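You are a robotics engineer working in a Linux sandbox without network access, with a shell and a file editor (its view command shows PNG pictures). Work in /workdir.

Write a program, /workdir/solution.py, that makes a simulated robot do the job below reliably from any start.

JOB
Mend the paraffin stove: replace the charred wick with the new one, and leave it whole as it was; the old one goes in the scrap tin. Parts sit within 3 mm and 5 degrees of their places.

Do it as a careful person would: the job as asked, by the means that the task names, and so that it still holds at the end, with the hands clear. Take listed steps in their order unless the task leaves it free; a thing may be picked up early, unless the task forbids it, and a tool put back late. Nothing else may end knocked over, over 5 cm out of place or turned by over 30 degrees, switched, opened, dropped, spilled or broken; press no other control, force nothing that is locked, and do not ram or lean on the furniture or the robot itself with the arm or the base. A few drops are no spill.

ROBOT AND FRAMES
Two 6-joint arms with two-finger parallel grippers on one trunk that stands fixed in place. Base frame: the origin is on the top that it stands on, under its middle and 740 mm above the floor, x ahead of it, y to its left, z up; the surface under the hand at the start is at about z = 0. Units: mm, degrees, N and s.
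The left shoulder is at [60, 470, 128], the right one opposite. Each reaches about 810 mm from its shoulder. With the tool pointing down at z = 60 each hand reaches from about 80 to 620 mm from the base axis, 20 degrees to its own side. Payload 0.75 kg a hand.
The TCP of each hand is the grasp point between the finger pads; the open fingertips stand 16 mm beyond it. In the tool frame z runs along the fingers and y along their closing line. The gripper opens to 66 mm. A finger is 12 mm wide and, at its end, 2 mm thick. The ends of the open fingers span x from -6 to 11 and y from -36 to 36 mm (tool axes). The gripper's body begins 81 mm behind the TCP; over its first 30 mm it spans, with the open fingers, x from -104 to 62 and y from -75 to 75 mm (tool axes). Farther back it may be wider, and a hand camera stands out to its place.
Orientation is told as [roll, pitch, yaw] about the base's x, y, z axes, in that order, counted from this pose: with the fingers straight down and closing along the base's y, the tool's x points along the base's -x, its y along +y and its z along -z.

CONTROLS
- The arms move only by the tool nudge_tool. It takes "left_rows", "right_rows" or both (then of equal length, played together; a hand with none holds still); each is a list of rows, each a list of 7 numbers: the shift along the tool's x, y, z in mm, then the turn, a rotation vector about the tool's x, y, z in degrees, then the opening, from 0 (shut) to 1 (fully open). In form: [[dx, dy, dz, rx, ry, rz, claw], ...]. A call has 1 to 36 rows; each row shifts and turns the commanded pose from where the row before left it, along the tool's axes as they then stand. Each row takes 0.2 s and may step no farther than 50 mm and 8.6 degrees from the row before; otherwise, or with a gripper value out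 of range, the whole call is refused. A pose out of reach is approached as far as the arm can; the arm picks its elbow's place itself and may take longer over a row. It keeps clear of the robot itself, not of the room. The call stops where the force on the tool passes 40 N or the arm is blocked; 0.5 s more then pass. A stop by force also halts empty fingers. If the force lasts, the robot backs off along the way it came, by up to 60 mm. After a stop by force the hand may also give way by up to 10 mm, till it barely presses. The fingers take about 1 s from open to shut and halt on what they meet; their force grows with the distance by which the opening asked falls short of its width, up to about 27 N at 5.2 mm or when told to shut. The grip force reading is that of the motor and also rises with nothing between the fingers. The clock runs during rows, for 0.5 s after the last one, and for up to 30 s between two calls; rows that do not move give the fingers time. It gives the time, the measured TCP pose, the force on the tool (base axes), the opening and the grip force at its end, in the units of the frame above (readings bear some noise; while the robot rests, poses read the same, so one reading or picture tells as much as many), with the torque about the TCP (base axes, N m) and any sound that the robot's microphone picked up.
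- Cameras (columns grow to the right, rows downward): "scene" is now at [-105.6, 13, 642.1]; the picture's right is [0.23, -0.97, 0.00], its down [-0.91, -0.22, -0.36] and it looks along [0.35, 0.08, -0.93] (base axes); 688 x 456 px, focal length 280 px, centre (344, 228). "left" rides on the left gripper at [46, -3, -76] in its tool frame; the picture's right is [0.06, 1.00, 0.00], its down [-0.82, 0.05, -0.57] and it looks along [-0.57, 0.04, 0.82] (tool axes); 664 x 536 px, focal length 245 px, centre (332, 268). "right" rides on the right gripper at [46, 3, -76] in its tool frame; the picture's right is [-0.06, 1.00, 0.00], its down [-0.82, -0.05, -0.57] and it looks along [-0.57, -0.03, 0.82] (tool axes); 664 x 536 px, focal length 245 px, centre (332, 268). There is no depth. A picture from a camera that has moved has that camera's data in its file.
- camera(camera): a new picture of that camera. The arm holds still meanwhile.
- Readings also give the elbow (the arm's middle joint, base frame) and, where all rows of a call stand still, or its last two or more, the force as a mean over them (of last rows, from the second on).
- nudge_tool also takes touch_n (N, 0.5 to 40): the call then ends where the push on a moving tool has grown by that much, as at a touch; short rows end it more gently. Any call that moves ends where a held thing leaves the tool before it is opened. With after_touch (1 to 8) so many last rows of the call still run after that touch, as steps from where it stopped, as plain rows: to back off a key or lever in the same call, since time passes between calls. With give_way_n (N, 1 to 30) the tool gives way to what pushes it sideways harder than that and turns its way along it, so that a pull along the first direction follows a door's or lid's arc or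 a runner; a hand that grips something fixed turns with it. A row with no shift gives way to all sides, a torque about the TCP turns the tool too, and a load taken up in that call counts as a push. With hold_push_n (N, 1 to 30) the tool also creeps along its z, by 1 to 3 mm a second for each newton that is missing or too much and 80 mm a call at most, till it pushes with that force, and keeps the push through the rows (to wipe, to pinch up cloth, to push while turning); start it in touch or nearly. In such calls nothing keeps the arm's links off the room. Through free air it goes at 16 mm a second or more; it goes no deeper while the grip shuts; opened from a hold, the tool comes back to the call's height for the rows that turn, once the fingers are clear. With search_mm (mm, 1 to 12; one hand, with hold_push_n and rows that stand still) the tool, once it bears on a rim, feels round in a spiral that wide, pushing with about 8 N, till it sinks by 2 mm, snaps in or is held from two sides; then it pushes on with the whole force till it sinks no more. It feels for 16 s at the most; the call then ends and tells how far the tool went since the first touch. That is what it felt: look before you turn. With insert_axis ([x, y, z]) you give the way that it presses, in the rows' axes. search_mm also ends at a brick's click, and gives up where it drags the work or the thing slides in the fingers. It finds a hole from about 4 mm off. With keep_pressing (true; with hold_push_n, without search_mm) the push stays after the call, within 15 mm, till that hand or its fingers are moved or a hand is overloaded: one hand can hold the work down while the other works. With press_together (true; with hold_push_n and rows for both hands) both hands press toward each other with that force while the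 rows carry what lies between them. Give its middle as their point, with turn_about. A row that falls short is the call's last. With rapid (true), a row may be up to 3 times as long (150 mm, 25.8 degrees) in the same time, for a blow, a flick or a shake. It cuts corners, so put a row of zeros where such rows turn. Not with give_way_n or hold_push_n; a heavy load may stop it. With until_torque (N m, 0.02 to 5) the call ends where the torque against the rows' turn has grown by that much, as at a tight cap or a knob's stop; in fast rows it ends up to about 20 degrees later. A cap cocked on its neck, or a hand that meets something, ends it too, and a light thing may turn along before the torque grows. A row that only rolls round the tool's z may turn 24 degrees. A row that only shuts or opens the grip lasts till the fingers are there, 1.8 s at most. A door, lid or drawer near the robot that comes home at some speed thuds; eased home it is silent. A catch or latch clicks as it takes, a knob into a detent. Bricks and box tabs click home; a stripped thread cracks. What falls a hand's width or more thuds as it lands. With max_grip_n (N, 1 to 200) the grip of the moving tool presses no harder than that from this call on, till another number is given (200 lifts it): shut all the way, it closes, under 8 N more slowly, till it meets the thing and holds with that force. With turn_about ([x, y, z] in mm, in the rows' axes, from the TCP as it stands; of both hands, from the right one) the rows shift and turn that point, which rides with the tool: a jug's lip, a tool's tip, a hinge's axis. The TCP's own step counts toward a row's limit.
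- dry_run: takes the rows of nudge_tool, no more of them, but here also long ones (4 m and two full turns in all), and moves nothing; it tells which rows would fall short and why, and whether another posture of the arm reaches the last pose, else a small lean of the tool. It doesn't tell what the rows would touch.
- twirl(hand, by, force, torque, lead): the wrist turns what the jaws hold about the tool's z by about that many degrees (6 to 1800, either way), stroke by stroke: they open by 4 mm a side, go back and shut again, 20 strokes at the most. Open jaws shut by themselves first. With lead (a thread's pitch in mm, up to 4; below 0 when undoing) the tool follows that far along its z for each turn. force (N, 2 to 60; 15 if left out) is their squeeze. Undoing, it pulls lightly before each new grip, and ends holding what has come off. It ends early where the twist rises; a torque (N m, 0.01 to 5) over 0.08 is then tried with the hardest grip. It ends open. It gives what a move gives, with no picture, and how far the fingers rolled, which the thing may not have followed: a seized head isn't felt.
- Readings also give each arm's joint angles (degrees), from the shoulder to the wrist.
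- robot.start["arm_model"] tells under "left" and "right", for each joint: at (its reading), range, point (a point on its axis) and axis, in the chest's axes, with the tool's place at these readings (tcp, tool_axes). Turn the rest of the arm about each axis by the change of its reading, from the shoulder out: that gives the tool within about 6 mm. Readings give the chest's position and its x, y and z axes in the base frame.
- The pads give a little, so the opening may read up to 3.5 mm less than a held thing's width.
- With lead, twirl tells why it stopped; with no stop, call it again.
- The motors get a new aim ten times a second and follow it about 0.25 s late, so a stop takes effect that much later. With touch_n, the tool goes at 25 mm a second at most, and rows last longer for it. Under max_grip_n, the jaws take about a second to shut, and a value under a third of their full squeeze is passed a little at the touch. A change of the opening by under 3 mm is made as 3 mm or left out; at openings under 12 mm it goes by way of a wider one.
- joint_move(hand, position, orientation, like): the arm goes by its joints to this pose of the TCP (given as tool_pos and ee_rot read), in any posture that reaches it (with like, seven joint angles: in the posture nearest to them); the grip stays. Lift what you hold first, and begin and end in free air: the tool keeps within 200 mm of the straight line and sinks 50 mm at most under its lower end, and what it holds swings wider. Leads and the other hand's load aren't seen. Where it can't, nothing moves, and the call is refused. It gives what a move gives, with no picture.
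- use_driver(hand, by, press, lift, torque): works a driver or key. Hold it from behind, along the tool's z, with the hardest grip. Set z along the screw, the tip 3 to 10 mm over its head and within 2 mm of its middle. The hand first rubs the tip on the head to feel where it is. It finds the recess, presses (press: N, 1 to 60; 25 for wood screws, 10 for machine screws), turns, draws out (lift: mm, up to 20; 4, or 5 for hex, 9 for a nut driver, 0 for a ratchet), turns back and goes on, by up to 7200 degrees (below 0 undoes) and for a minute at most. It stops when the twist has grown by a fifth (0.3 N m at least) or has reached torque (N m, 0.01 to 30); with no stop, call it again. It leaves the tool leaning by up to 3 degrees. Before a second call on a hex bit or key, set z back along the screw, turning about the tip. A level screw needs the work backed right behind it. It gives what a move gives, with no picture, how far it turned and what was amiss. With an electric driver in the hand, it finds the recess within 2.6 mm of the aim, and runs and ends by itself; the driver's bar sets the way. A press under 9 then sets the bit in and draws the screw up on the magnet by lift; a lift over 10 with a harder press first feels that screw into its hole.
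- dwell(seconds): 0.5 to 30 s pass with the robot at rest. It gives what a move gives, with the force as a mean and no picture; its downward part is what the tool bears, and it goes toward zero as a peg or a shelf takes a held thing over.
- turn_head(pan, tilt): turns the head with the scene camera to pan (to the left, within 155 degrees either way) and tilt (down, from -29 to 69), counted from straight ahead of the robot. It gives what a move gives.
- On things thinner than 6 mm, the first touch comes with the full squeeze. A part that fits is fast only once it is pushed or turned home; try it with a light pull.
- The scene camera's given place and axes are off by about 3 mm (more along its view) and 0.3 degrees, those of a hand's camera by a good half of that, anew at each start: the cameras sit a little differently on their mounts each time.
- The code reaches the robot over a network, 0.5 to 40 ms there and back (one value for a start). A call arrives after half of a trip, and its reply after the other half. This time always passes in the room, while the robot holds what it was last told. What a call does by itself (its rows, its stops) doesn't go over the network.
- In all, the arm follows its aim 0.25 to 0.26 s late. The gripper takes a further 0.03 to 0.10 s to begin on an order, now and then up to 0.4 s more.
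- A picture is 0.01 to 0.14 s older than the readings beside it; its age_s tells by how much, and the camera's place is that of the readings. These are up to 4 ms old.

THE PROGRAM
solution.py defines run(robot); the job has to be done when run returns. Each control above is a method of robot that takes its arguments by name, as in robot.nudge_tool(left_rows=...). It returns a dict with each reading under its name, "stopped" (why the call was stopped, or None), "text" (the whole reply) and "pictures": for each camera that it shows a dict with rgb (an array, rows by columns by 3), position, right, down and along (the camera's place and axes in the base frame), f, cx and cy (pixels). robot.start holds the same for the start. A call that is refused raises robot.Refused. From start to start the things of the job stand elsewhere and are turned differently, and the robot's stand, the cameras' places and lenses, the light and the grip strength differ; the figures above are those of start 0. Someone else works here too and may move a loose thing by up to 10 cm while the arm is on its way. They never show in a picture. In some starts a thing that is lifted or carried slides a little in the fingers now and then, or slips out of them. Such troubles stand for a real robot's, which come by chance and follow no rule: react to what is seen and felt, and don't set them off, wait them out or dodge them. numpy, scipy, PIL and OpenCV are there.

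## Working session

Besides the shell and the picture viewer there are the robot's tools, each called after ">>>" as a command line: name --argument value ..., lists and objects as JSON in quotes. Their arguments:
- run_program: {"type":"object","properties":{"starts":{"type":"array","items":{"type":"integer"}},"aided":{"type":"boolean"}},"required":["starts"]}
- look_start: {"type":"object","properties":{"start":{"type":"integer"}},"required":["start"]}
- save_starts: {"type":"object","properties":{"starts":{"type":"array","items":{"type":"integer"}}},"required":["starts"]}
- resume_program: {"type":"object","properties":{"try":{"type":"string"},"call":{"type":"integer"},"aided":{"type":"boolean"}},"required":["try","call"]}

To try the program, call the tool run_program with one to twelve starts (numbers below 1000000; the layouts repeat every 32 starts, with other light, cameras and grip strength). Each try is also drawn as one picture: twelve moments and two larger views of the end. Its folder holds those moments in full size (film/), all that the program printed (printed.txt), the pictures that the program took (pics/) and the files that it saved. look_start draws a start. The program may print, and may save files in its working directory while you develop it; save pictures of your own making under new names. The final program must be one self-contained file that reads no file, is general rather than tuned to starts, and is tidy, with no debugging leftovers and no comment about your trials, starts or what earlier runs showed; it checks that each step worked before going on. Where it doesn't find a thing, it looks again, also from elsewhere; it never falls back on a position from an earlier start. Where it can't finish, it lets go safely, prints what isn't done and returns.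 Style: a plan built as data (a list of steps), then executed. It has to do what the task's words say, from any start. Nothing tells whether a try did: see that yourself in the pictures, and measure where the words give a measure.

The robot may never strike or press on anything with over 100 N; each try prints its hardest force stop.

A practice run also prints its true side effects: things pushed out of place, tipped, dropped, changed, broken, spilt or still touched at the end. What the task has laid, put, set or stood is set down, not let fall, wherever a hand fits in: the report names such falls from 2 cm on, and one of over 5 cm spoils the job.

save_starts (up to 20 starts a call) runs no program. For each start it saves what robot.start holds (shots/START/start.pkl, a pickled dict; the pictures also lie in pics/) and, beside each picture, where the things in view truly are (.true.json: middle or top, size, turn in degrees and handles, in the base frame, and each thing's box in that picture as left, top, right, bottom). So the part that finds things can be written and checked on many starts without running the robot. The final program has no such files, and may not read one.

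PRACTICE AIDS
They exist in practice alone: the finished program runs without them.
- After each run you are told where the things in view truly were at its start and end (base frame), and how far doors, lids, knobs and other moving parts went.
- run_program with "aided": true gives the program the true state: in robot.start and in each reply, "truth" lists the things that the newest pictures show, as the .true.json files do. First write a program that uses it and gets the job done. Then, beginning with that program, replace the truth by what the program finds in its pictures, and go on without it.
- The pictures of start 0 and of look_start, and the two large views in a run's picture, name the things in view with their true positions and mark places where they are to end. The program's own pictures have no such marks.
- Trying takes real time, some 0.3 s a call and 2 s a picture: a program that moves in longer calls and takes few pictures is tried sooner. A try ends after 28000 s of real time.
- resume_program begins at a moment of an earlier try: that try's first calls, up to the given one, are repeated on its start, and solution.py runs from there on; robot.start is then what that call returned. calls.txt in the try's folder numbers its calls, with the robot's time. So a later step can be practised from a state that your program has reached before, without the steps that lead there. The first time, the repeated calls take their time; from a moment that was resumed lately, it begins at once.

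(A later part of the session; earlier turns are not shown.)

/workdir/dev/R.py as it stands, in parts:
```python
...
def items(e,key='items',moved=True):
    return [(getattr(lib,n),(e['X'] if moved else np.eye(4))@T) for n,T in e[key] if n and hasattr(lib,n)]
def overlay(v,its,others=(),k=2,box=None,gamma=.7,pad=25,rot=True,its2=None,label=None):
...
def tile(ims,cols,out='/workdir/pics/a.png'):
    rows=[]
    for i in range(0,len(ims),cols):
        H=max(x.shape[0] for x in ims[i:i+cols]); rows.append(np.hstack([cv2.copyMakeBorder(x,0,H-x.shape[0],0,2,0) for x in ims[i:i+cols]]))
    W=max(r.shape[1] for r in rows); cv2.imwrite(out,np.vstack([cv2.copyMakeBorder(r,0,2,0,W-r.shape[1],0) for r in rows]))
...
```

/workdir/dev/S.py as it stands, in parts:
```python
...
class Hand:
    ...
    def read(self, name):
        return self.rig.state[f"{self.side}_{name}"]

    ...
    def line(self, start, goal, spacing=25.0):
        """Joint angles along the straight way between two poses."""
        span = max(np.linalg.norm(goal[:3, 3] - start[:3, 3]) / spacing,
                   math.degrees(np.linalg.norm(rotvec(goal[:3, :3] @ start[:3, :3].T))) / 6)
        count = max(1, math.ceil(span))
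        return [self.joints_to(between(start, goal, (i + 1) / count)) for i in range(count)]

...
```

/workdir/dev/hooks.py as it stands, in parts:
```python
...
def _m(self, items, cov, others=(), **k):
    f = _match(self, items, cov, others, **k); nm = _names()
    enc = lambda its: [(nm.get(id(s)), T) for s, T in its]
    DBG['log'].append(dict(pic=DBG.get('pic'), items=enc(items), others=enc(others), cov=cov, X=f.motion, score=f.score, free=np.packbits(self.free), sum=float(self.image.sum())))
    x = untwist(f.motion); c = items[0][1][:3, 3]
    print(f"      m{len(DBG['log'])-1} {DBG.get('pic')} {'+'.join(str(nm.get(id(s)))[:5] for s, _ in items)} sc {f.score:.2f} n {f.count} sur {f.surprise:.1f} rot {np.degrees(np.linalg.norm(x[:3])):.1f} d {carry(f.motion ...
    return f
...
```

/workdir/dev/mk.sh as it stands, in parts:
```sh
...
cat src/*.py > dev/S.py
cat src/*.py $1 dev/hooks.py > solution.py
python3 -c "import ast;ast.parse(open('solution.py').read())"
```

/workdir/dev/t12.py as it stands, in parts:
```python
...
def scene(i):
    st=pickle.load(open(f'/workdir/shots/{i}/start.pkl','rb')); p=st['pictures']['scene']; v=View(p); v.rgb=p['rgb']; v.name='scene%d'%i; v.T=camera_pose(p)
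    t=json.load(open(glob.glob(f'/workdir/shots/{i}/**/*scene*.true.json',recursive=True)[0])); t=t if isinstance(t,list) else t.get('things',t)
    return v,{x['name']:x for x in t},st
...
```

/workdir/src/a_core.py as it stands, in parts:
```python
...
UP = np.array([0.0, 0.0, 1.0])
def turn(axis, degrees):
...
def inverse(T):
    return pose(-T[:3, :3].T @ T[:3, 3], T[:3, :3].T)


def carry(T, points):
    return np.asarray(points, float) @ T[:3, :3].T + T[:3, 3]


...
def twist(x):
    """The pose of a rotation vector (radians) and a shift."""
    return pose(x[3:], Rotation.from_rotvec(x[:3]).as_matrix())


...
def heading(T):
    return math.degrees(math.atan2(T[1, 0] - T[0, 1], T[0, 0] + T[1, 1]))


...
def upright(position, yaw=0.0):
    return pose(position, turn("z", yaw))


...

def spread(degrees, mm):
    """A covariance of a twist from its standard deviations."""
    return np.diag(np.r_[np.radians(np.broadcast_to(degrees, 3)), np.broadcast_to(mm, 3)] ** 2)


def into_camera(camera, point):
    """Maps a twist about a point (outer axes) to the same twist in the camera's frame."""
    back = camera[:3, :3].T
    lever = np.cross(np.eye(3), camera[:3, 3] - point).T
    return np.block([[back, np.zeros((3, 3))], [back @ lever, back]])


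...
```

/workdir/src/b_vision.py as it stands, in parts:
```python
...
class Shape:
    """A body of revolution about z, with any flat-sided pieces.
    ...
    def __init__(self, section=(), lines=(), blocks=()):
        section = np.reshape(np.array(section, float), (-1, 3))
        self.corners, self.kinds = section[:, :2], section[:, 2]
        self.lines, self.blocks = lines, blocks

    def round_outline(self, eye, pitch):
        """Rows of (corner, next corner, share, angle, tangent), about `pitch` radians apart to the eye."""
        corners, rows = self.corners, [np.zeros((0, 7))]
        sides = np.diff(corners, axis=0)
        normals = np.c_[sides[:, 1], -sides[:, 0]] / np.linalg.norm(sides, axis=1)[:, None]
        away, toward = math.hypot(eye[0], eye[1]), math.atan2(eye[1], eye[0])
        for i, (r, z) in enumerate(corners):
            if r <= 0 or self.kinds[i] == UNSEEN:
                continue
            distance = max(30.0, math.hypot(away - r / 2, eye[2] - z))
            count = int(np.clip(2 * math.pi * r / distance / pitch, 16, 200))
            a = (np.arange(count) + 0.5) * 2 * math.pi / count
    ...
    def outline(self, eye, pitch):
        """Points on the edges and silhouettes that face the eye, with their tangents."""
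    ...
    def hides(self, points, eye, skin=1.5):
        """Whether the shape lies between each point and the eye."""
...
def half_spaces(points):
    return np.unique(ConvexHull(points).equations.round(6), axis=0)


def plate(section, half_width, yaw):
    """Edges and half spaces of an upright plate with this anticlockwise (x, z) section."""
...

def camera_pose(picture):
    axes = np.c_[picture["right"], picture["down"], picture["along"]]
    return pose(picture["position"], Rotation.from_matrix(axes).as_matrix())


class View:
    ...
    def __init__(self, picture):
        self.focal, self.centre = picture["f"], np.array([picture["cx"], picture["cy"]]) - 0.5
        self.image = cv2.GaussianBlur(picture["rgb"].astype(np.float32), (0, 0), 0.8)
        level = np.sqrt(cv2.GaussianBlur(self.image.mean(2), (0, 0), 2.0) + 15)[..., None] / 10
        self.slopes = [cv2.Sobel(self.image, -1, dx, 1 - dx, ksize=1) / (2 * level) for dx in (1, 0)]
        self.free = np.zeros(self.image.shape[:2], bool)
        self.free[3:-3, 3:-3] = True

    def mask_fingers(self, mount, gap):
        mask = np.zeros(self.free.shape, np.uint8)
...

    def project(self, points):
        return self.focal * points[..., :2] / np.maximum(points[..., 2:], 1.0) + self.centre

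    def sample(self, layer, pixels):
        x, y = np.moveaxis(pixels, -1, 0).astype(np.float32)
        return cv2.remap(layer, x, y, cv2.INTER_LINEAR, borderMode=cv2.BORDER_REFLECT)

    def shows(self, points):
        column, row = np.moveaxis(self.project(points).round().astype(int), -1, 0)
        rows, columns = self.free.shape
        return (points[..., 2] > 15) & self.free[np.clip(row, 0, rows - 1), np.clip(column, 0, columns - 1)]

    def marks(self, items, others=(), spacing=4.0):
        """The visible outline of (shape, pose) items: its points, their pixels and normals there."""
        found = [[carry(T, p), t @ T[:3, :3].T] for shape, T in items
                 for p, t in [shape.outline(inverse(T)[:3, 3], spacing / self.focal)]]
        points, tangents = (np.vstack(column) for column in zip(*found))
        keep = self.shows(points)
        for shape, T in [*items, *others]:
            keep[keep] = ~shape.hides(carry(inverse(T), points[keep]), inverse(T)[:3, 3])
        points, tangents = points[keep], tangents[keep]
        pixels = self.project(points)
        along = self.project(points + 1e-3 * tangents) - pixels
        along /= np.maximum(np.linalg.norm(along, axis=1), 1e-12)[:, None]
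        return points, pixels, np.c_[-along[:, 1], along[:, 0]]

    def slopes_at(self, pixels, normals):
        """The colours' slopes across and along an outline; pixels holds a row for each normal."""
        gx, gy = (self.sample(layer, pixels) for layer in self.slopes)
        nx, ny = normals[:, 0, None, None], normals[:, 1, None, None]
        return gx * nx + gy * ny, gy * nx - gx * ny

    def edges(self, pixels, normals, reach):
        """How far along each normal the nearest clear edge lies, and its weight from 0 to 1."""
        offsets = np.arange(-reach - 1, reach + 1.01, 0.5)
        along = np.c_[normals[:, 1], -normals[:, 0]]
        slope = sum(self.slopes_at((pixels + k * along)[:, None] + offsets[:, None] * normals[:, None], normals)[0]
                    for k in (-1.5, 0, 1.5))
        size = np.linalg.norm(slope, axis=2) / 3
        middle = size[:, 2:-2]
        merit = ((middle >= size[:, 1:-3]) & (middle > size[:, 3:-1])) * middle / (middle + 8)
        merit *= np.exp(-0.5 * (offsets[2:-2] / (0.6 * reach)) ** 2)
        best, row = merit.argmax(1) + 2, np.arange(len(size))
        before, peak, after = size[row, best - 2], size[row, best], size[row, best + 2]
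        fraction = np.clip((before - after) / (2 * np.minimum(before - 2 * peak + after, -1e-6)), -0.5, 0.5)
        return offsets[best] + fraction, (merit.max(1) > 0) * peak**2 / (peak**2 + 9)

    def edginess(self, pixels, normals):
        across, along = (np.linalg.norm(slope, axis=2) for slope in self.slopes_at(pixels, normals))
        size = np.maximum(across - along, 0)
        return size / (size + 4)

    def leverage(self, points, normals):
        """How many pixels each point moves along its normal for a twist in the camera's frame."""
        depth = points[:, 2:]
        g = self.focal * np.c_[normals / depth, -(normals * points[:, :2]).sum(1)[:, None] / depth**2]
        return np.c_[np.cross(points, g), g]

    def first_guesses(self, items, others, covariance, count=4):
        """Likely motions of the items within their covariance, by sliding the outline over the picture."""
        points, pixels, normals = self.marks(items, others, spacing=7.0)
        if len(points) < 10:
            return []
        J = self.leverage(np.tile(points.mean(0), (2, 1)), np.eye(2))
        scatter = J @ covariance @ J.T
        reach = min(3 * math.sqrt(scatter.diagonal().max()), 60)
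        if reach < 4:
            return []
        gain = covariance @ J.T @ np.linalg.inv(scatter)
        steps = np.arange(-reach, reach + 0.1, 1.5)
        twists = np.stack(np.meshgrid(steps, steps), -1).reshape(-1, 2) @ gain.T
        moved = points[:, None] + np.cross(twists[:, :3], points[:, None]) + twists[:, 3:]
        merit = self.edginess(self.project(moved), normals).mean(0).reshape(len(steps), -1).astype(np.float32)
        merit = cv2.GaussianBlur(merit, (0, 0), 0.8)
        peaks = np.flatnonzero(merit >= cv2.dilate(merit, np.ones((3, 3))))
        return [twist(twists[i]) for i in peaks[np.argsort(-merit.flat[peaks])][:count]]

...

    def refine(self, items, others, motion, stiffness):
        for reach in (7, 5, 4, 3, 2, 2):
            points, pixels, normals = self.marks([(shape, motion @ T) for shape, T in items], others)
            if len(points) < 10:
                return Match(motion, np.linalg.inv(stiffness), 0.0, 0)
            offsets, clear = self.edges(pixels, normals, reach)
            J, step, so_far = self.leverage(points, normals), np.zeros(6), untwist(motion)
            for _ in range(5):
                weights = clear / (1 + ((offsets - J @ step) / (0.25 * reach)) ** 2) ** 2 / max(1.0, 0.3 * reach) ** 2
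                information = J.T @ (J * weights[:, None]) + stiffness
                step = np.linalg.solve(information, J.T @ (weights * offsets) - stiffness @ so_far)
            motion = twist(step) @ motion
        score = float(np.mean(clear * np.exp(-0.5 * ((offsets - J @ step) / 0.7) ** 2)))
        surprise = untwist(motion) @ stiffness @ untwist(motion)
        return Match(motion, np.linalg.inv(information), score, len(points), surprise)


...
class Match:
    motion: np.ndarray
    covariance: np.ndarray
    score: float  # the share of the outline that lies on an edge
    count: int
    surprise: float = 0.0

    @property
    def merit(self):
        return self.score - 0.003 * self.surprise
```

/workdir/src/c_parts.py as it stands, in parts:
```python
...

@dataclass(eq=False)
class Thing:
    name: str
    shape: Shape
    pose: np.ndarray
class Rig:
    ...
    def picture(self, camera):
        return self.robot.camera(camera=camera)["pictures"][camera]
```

View /workdir/pics/a.png

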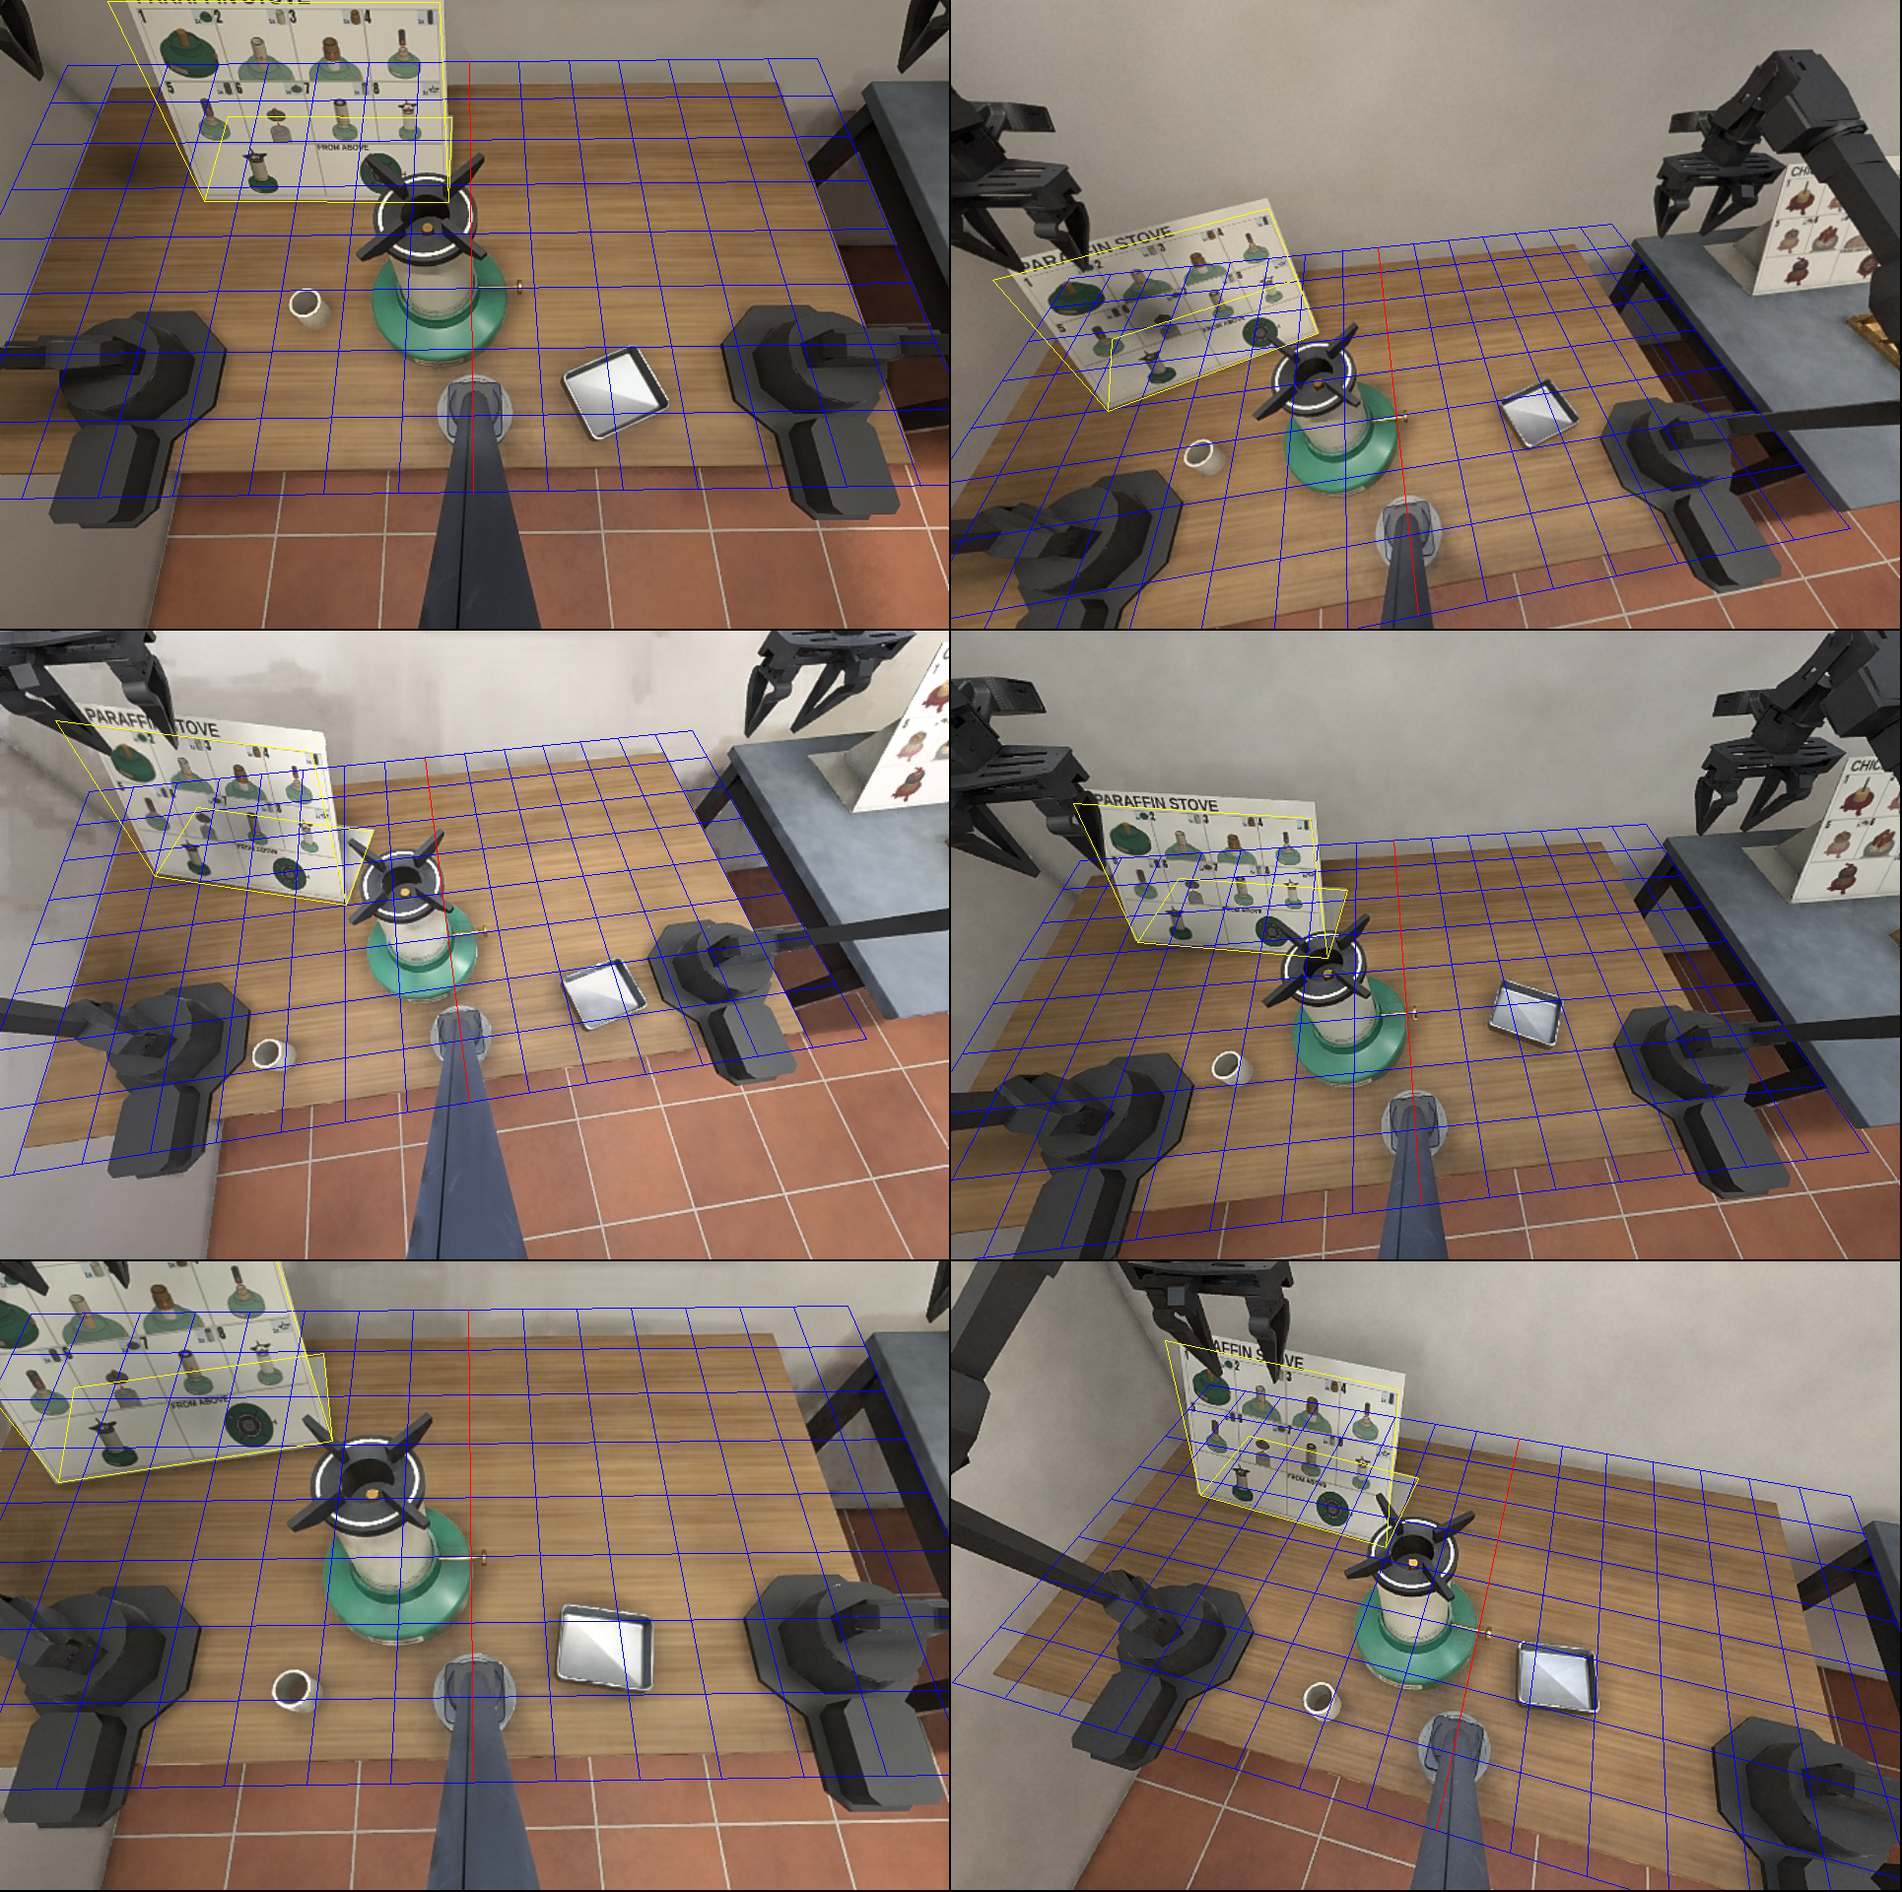

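```bash
cd /workdir && python3 - <<'E'
s=open('src/b_vision.py').read()
s=s.replace('''        self.lines, self.blocks = lines, blocks

''','''        self.lines, self.blocks = lines, blocks
        self.hull = half_spaces(np.vstack([self.corners, self.corners * [-1, 1]])) if len(section) else None
        extremes = np.vstack([self.corners, *([math.hypot(*line[0][:2]), line[0][2]] for line in lines)])
        self.radius, self.height = extremes.max(0)

    def distance(self, points):
        """How far each point is, at the least, from the shape's bulk."""
        gaps = [(points @ planes[:, :3].T + planes[:, 3]).max(1) for planes in self.blocks]
        if self.hull is not None:
            gaps.append((np.c_[np.hypot(*points.T[:2]), points[:, 2]] @ self.hull[:, :2].T + self.hull[:, 2]).max(1))
        return np.min(gaps, axis=0)

''')
s=s.replace('''    def project(self, points):''','''    def mask_balls(self, centres, radii):
        mask = np.zeros(self.free.shape, np.uint8)
        for centre, pixel, radius in zip(centres, self.project(centres).round().astype(int), radii):
            if centre[2] > radius:
                cv2.circle(mask, pixel.tolist(), int(self.focal * radius * np.linalg.norm(centre) / centre[2] ** 2), 1, -1)
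        self.free &= mask == 0

    def project(self, points):''')
a=s.index('    def first_guesses'); b=s.index('    def refine')
s=s[:a]+'''    def slid(self, items, others, covariance, count=4):
        """Likely motions of the items within their covariance, by sliding the outline over the picture."""
        points, pixels, normals = self.marks(items, others, spacing=7.0)
        if len(points) < 10:
            return []
        J = self.leverage(np.tile(points.mean(0), (2, 1)), np.eye(2))
        scatter = J @ covariance @ J.T
        reach = min(3 * math.sqrt(scatter.diagonal().max()), 60)
        if reach < 4:
            return []
        gain = covariance @ J.T @ np.linalg.inv(scatter)
        steps = np.arange(-reach, reach + 0.1, 1.5)
        twists = np.stack(np.meshgrid(steps, steps), -1).reshape(-1, 2) @ gain.T
        moved = points + np.cross(twists[:, None, :3], points) + twists[:, None, 3:]
        merit = self.edginess(moved, normals, 1).reshape(len(steps), -1)
        peaks = np.flatnonzero(merit >= cv2.dilate(merit, np.ones((3, 3))))
        return [twist(twists[i]) for i in peaks[np.argsort(-merit.flat[peaks])][:count]]

    def scattered(self, items, others, covariance, middle, count=6):
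        """The likeliest of many random motions round a middle one."""
        points, _, normals = self.marks([(shape, middle @ T) for shape, T in items], others, spacing=7.0)
        if len(points) < 10:
            return []
        twists = np.random.default_rng(0).multivariate_normal(np.zeros(6), covariance, 6000, method="eigh")
        moved = points + np.cross(twists[:, None, :3], points) + twists[:, None, 3:]
        return [twist(twists[i]) @ middle for i in np.argsort(-self.edginess(moved, normals, 3))[:count]]

    def match(self, items, covariance, others=()):
        """The rigid motion of the items, within a covariance, that lays their outline on the edges."""
        covariance = covariance + spread(0.01, 0.01)
        stiffness = np.linalg.inv(covariance)

        def best_of(motions, *rivals):
            return max([*rivals, *(self.refine(items, others, m, stiffness) for m in motions)], key=lambda m: m.merit)

        best = best_of([np.eye(4), *self.slid(items, others, covariance)])
        for share in (1.5, 0.5, 0.2):
            if best.score < 0.7:
                middle = best.motion if share < 1 else np.eye(4)
                best = best_of(self.scattered(items, others, share * covariance, middle), best)
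        return best

    def sweep(self, items, camera, middle, reach, yaws=(0,), grain=2, others=(), count=10):
        """Places, the best first, within reach of a middle, where the items stand on the table.

        The items' poses are counted from their foot. Gives (match, the foot's pose) pairs.
        """
        back, peaks = inverse(camera), []
        pitch = grain * np.linalg.norm(camera[:3, 3] - [*middle[:2], 0]) / self.focal
        shifts = pitch * flat_grid(7.5, 1)
        for cell in flat_grid(np.ceil(np.divide(reach, 16 * pitch) - 0.5), 1) * 16 * pitch + [*middle[:2], 0]:
            for yaw in yaws:
                points, normals = self.outline([(s, back @ upright(cell, yaw) @ T) for s, T in items], 2.0 * grain)
                if len(points) >= 10:
                    merit = self.edginess(points + (shifts @ back[:3, :3].T)[:, None], normals, grain + 1)
                    peaks.append((merit.max(), upright(cell + shifts[merit.argmax()], yaw)))
        found = []
        for _, foot in sorted(peaks, key=lambda peak: -peak[0])[:count]:
            by_foot = into_camera(camera, foot[:3, 3])
            looseness = spread((0.3, 0.3, 5), (3 * pitch, 3 * pitch, 2))
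            match = self.refine([(s, back @ foot @ T) for s, T in items], others, np.eye(4),
                                np.linalg.inv(by_foot @ looseness @ by_foot.T))
            foot = camera @ match.motion @ back @ foot
            found.append((match, upright([*foot[:2, 3], 0], heading(foot))))
        return sorted(found, key=lambda pair: -pair[0].merit)

'''+s[b:]
a=s.index('    def marks'); b=s.index('    def slopes_at')
s=s[:a]+'''    def outline(self, items, spacing):
        """Points on the outline of (shape, pose) items that these leave open, and its normals in the picture."""
        found = [[carry(T, p), t @ T[:3, :3].T] for shape, T in items
                 for p, t in [shape.outline(inverse(T)[:3, 3], spacing / self.focal)]]
        points, tangents = (np.vstack(column) for column in zip(*found))
        keep = ~hidden(points, items) & (points[:, 2] > 15)
        points, tangents = points[keep], tangents[keep]
        along = self.project(points + 1e-3 * tangents) - self.project(points)
        along /= np.maximum(np.linalg.norm(along, axis=1), 1e-12)[:, None]
        return points, np.c_[-along[:, 1], along[:, 0]]

    def marks(self, items, others=(), spacing=4.0):
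        """The visible outline of the items: its points, their pixels and normals there."""
        points, normals = self.outline(items, spacing)
        keep = self.shows(points) & ~hidden(points, others)
        return points[keep], self.project(points[keep]), normals[keep]

'''+s[b:]
a=s.index('    def slopes_at'); b=s.index('    def edges')
s=s[:a]+s[b:]
s=s.replace('''        slope = sum(self.slopes_at((pixels + k * along)[:, None] + offsets[:, None] * normals[:, None], normals)[0]
                    for k in (-1.5, 0, 1.5))
''','''        slope = sum(self.sample(layer, (pixels + k * along)[:, None] + offsets[:, None] * normals[:, None])
                    * normals[:, axis, None, None] for axis, layer in enumerate(self.slopes) for k in (-1.5, 0, 1.5))
''')
a=s.index('    def edginess'); b=s.index('    def leverage')
s=s[:a]+'''    def edginess(self, points, normals, width):
        """For each row of points, how well edges of about the right slant lie within a width of them."""
        if width not in self.slants:
            (gx, gy), layers = self.slopes, []
            for a in np.arange(SLANTS) * math.pi / SLANTS:
                c, s = math.cos(a), math.sin(a)
                size = np.maximum(np.linalg.norm(c * gx + s * gy, axis=2) - np.linalg.norm(c * gy - s * gx, axis=2), 0)
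                layer = cv2.dilate(size / (size + 4), np.ones((width | 1, width | 1)))
                layers.append(np.where(self.free, cv2.GaussianBlur(layer, (0, 0), 0.3 * width + 0.4), 0.3))
            self.slants[width] = np.array(layers, np.float32)
        slant = np.round(np.arctan2(normals[:, 1], normals[:, 0]) * SLANTS / math.pi).astype(int) % SLANTS
        return self.slants[width][(slant, *self.cells(points))].mean(-1)

'''+s[b:]
a=s.index('    def shows'); b=s.index('    def outline(self, items')
s=s[:a]+'''    def cells(self, points):
        column, row = np.moveaxis(self.project(points).round().astype(int), -1, 0)
        return np.clip(row, 0, self.free.shape[0] - 1), np.clip(column, 0, self.free.shape[1] - 1)

    def shows(self, points):
        return (points[..., 2] > 15) & self.free[self.cells(points)]

'''+s[b:]
s=s.replace('''        self.free[3:-3, 3:-3] = True
''','''        self.free[3:-3, 3:-3] = True
        self.slants = {}
''')
s=s.replace('''def camera_pose(picture):''','''SLANTS = 16


def hidden(points, items):
    """Which points of the camera's frame lie behind any of the (shape, pose) items."""
    behind = np.zeros(len(points), bool)
    for shape, T in items:
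        back = inverse(T)
        behind[~behind] = shape.hides(carry(back, points[~behind]), back[:3, 3])
    return behind


def camera_pose(picture):''')
s=s.replace('''        for reach in (7, 5, 4, 3, 2, 2):
            points, pixels, normals = self.marks([(shape, motion @ T) for shape, T in items], others)
            if len(points) < 10:
                return Match(motion, np.linalg.inv(stiffness), 0.0, 0)
''','''        for reach in (7, 5, 4, 3, 2, 2):
            points, normals = self.outline([(shape, motion @ T) for shape, T in items], 4.0)
            seen = self.shows(points) & ~hidden(points, others)
            if seen.sum() < 10:
                return Match(motion, np.linalg.inv(stiffness))
            points, normals = points[seen], normals[seen]
            pixels = self.project(points)
''')
s=s.replace("score, len(points), surprise)","score, seen.mean(), surprise)")
s=s.replace('''    score: float  # the share of the outline that lies on an edge
    count: int
''','''    score: float = 0.0  # the share of the visible outline that lies on an edge
    seen: float = 0.0  # the share of the outline that is visible
''')
s=s.replace("return self.score - 0.003 * self.surprise","return self.score * min(1.0, 0.5 + self.seen) - 0.003 * self.surprise")
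open('src/b_vision.py','w').write(s)
s=open('src/a_core.py').read()
s=s.replace('''def spread(degrees''','''def flat_grid(reach, pitch):
    """Points of a level grid that reaches so far to each side."""
    x, y = np.meshgrid(*(np.arange(-r, r + pitch / 2, pitch) for r in np.broadcast_to(reach, 2)))
    return np.c_[x.ravel(), y.ravel(), np.zeros(x.size)]


def spread(degrees''')
open('src/a_core.py','w').write(s)
s=open('src/c_parts.py').read()
s=s.replace('''

@dataclass(eq=False)
class Thing''','''

def tin_shape(length=60.0, width=50.0, height=30.0, wall=3.0, floor=4.0, rounding=8.0):
    lines, walls = [], []
    for yaw, out, half in ((0, length, width), (90, width, length), (180, length, width), (270, width, length)):
        R = turn("z", yaw)
        for x, z, facing in ((out, height, UP), (out - wall, height, UP), (out - wall, floor, -R[:, 0])):
            lines.append((R @ [x, rounding - half, z], R @ [x, half - rounding, z], facing))
        corners = [[x, y, z] for x in (out - wall, out) for y in (-half, half) for z in (0, height)]
        walls.append(half_spaces(corners @ R.T))
    return Shape(lines=lines, blocks=walls)


TIN = tin_shape()
EASEL = plate([(-96.5, 0), (96.5, 0), (56, 265)], 210, 0)
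LEAFLET = Shape(lines=EASEL[0], blocks=[EASEL[1]])


@dataclass(eq=False)
class Thing''')
open('src/c_parts.py','w').write(s)
s=open('dev/hooks.py').read().replace("n {f.count}","seen {f.seen:.2f}"); open('dev/hooks.py','w').write(s)
E
dev/mk.sh dev/x2.py; cd dev; cat > t13.py <<'E'
from t12 import *
ims=[]; res={}
for i in range(0,32,2):
    v,t,st=scene(i); L=upright([*t['leaflet']['centre'][:2],0],t['leaflet']['yaw']+90); B=into_camera(v.T,L[:3,3])
    for d in (40,46,50,54,58,62,70):
        E=plate([(-96.5, 0), (96.5, 0), (d, 265)], 210, 0); sh=Shape(lines=E[0],blocks=[E[1]])
        f=v.refine([(sh,inverse(v.T)@L)],[],np.eye(4),np.linalg.inv(B@spread(.2,2)@B.T)); res.setdefault(d,[]).append(f.score)
    x=t['stove scrap']; T=upright([*x['top'][:2],0],x['yaw']); B=into_camera(v.T,T[:3,3])
    f=v.match([(TIN,inverse(v.T)@T)],B@spread((.2,.2,1),2)@B.T); print(i,round(f.score,2),end='; ')
    if i<16: ims.append(overlay(v,[(TIN,f.motion@inverse(v.T)@T)],k=5,pad=8,gamma=1))
print({d:np.mean(r).round(3) for d,r in res.items()}); tile(ims,4)
E
python3 t13.py
```

```text
0 0.64; 2 0.69; 4 0.71; 6 0.55; 8 0.68; 10 0.65; 12 0.7; 14 0.7; 16 0.77; 18 0.6; 20 0.69; 22 0.67; 24 0.68; 26 0.66; 28 0.7; 30 0.74; {40: np.float64(0.584), 46: np.float64(0.627), 50: np.float64(0.717), 54: np.float64(0.695), 58: np.float64(0.618), 62: np.float64(0.601), 70: np.float64(0.514)}
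```

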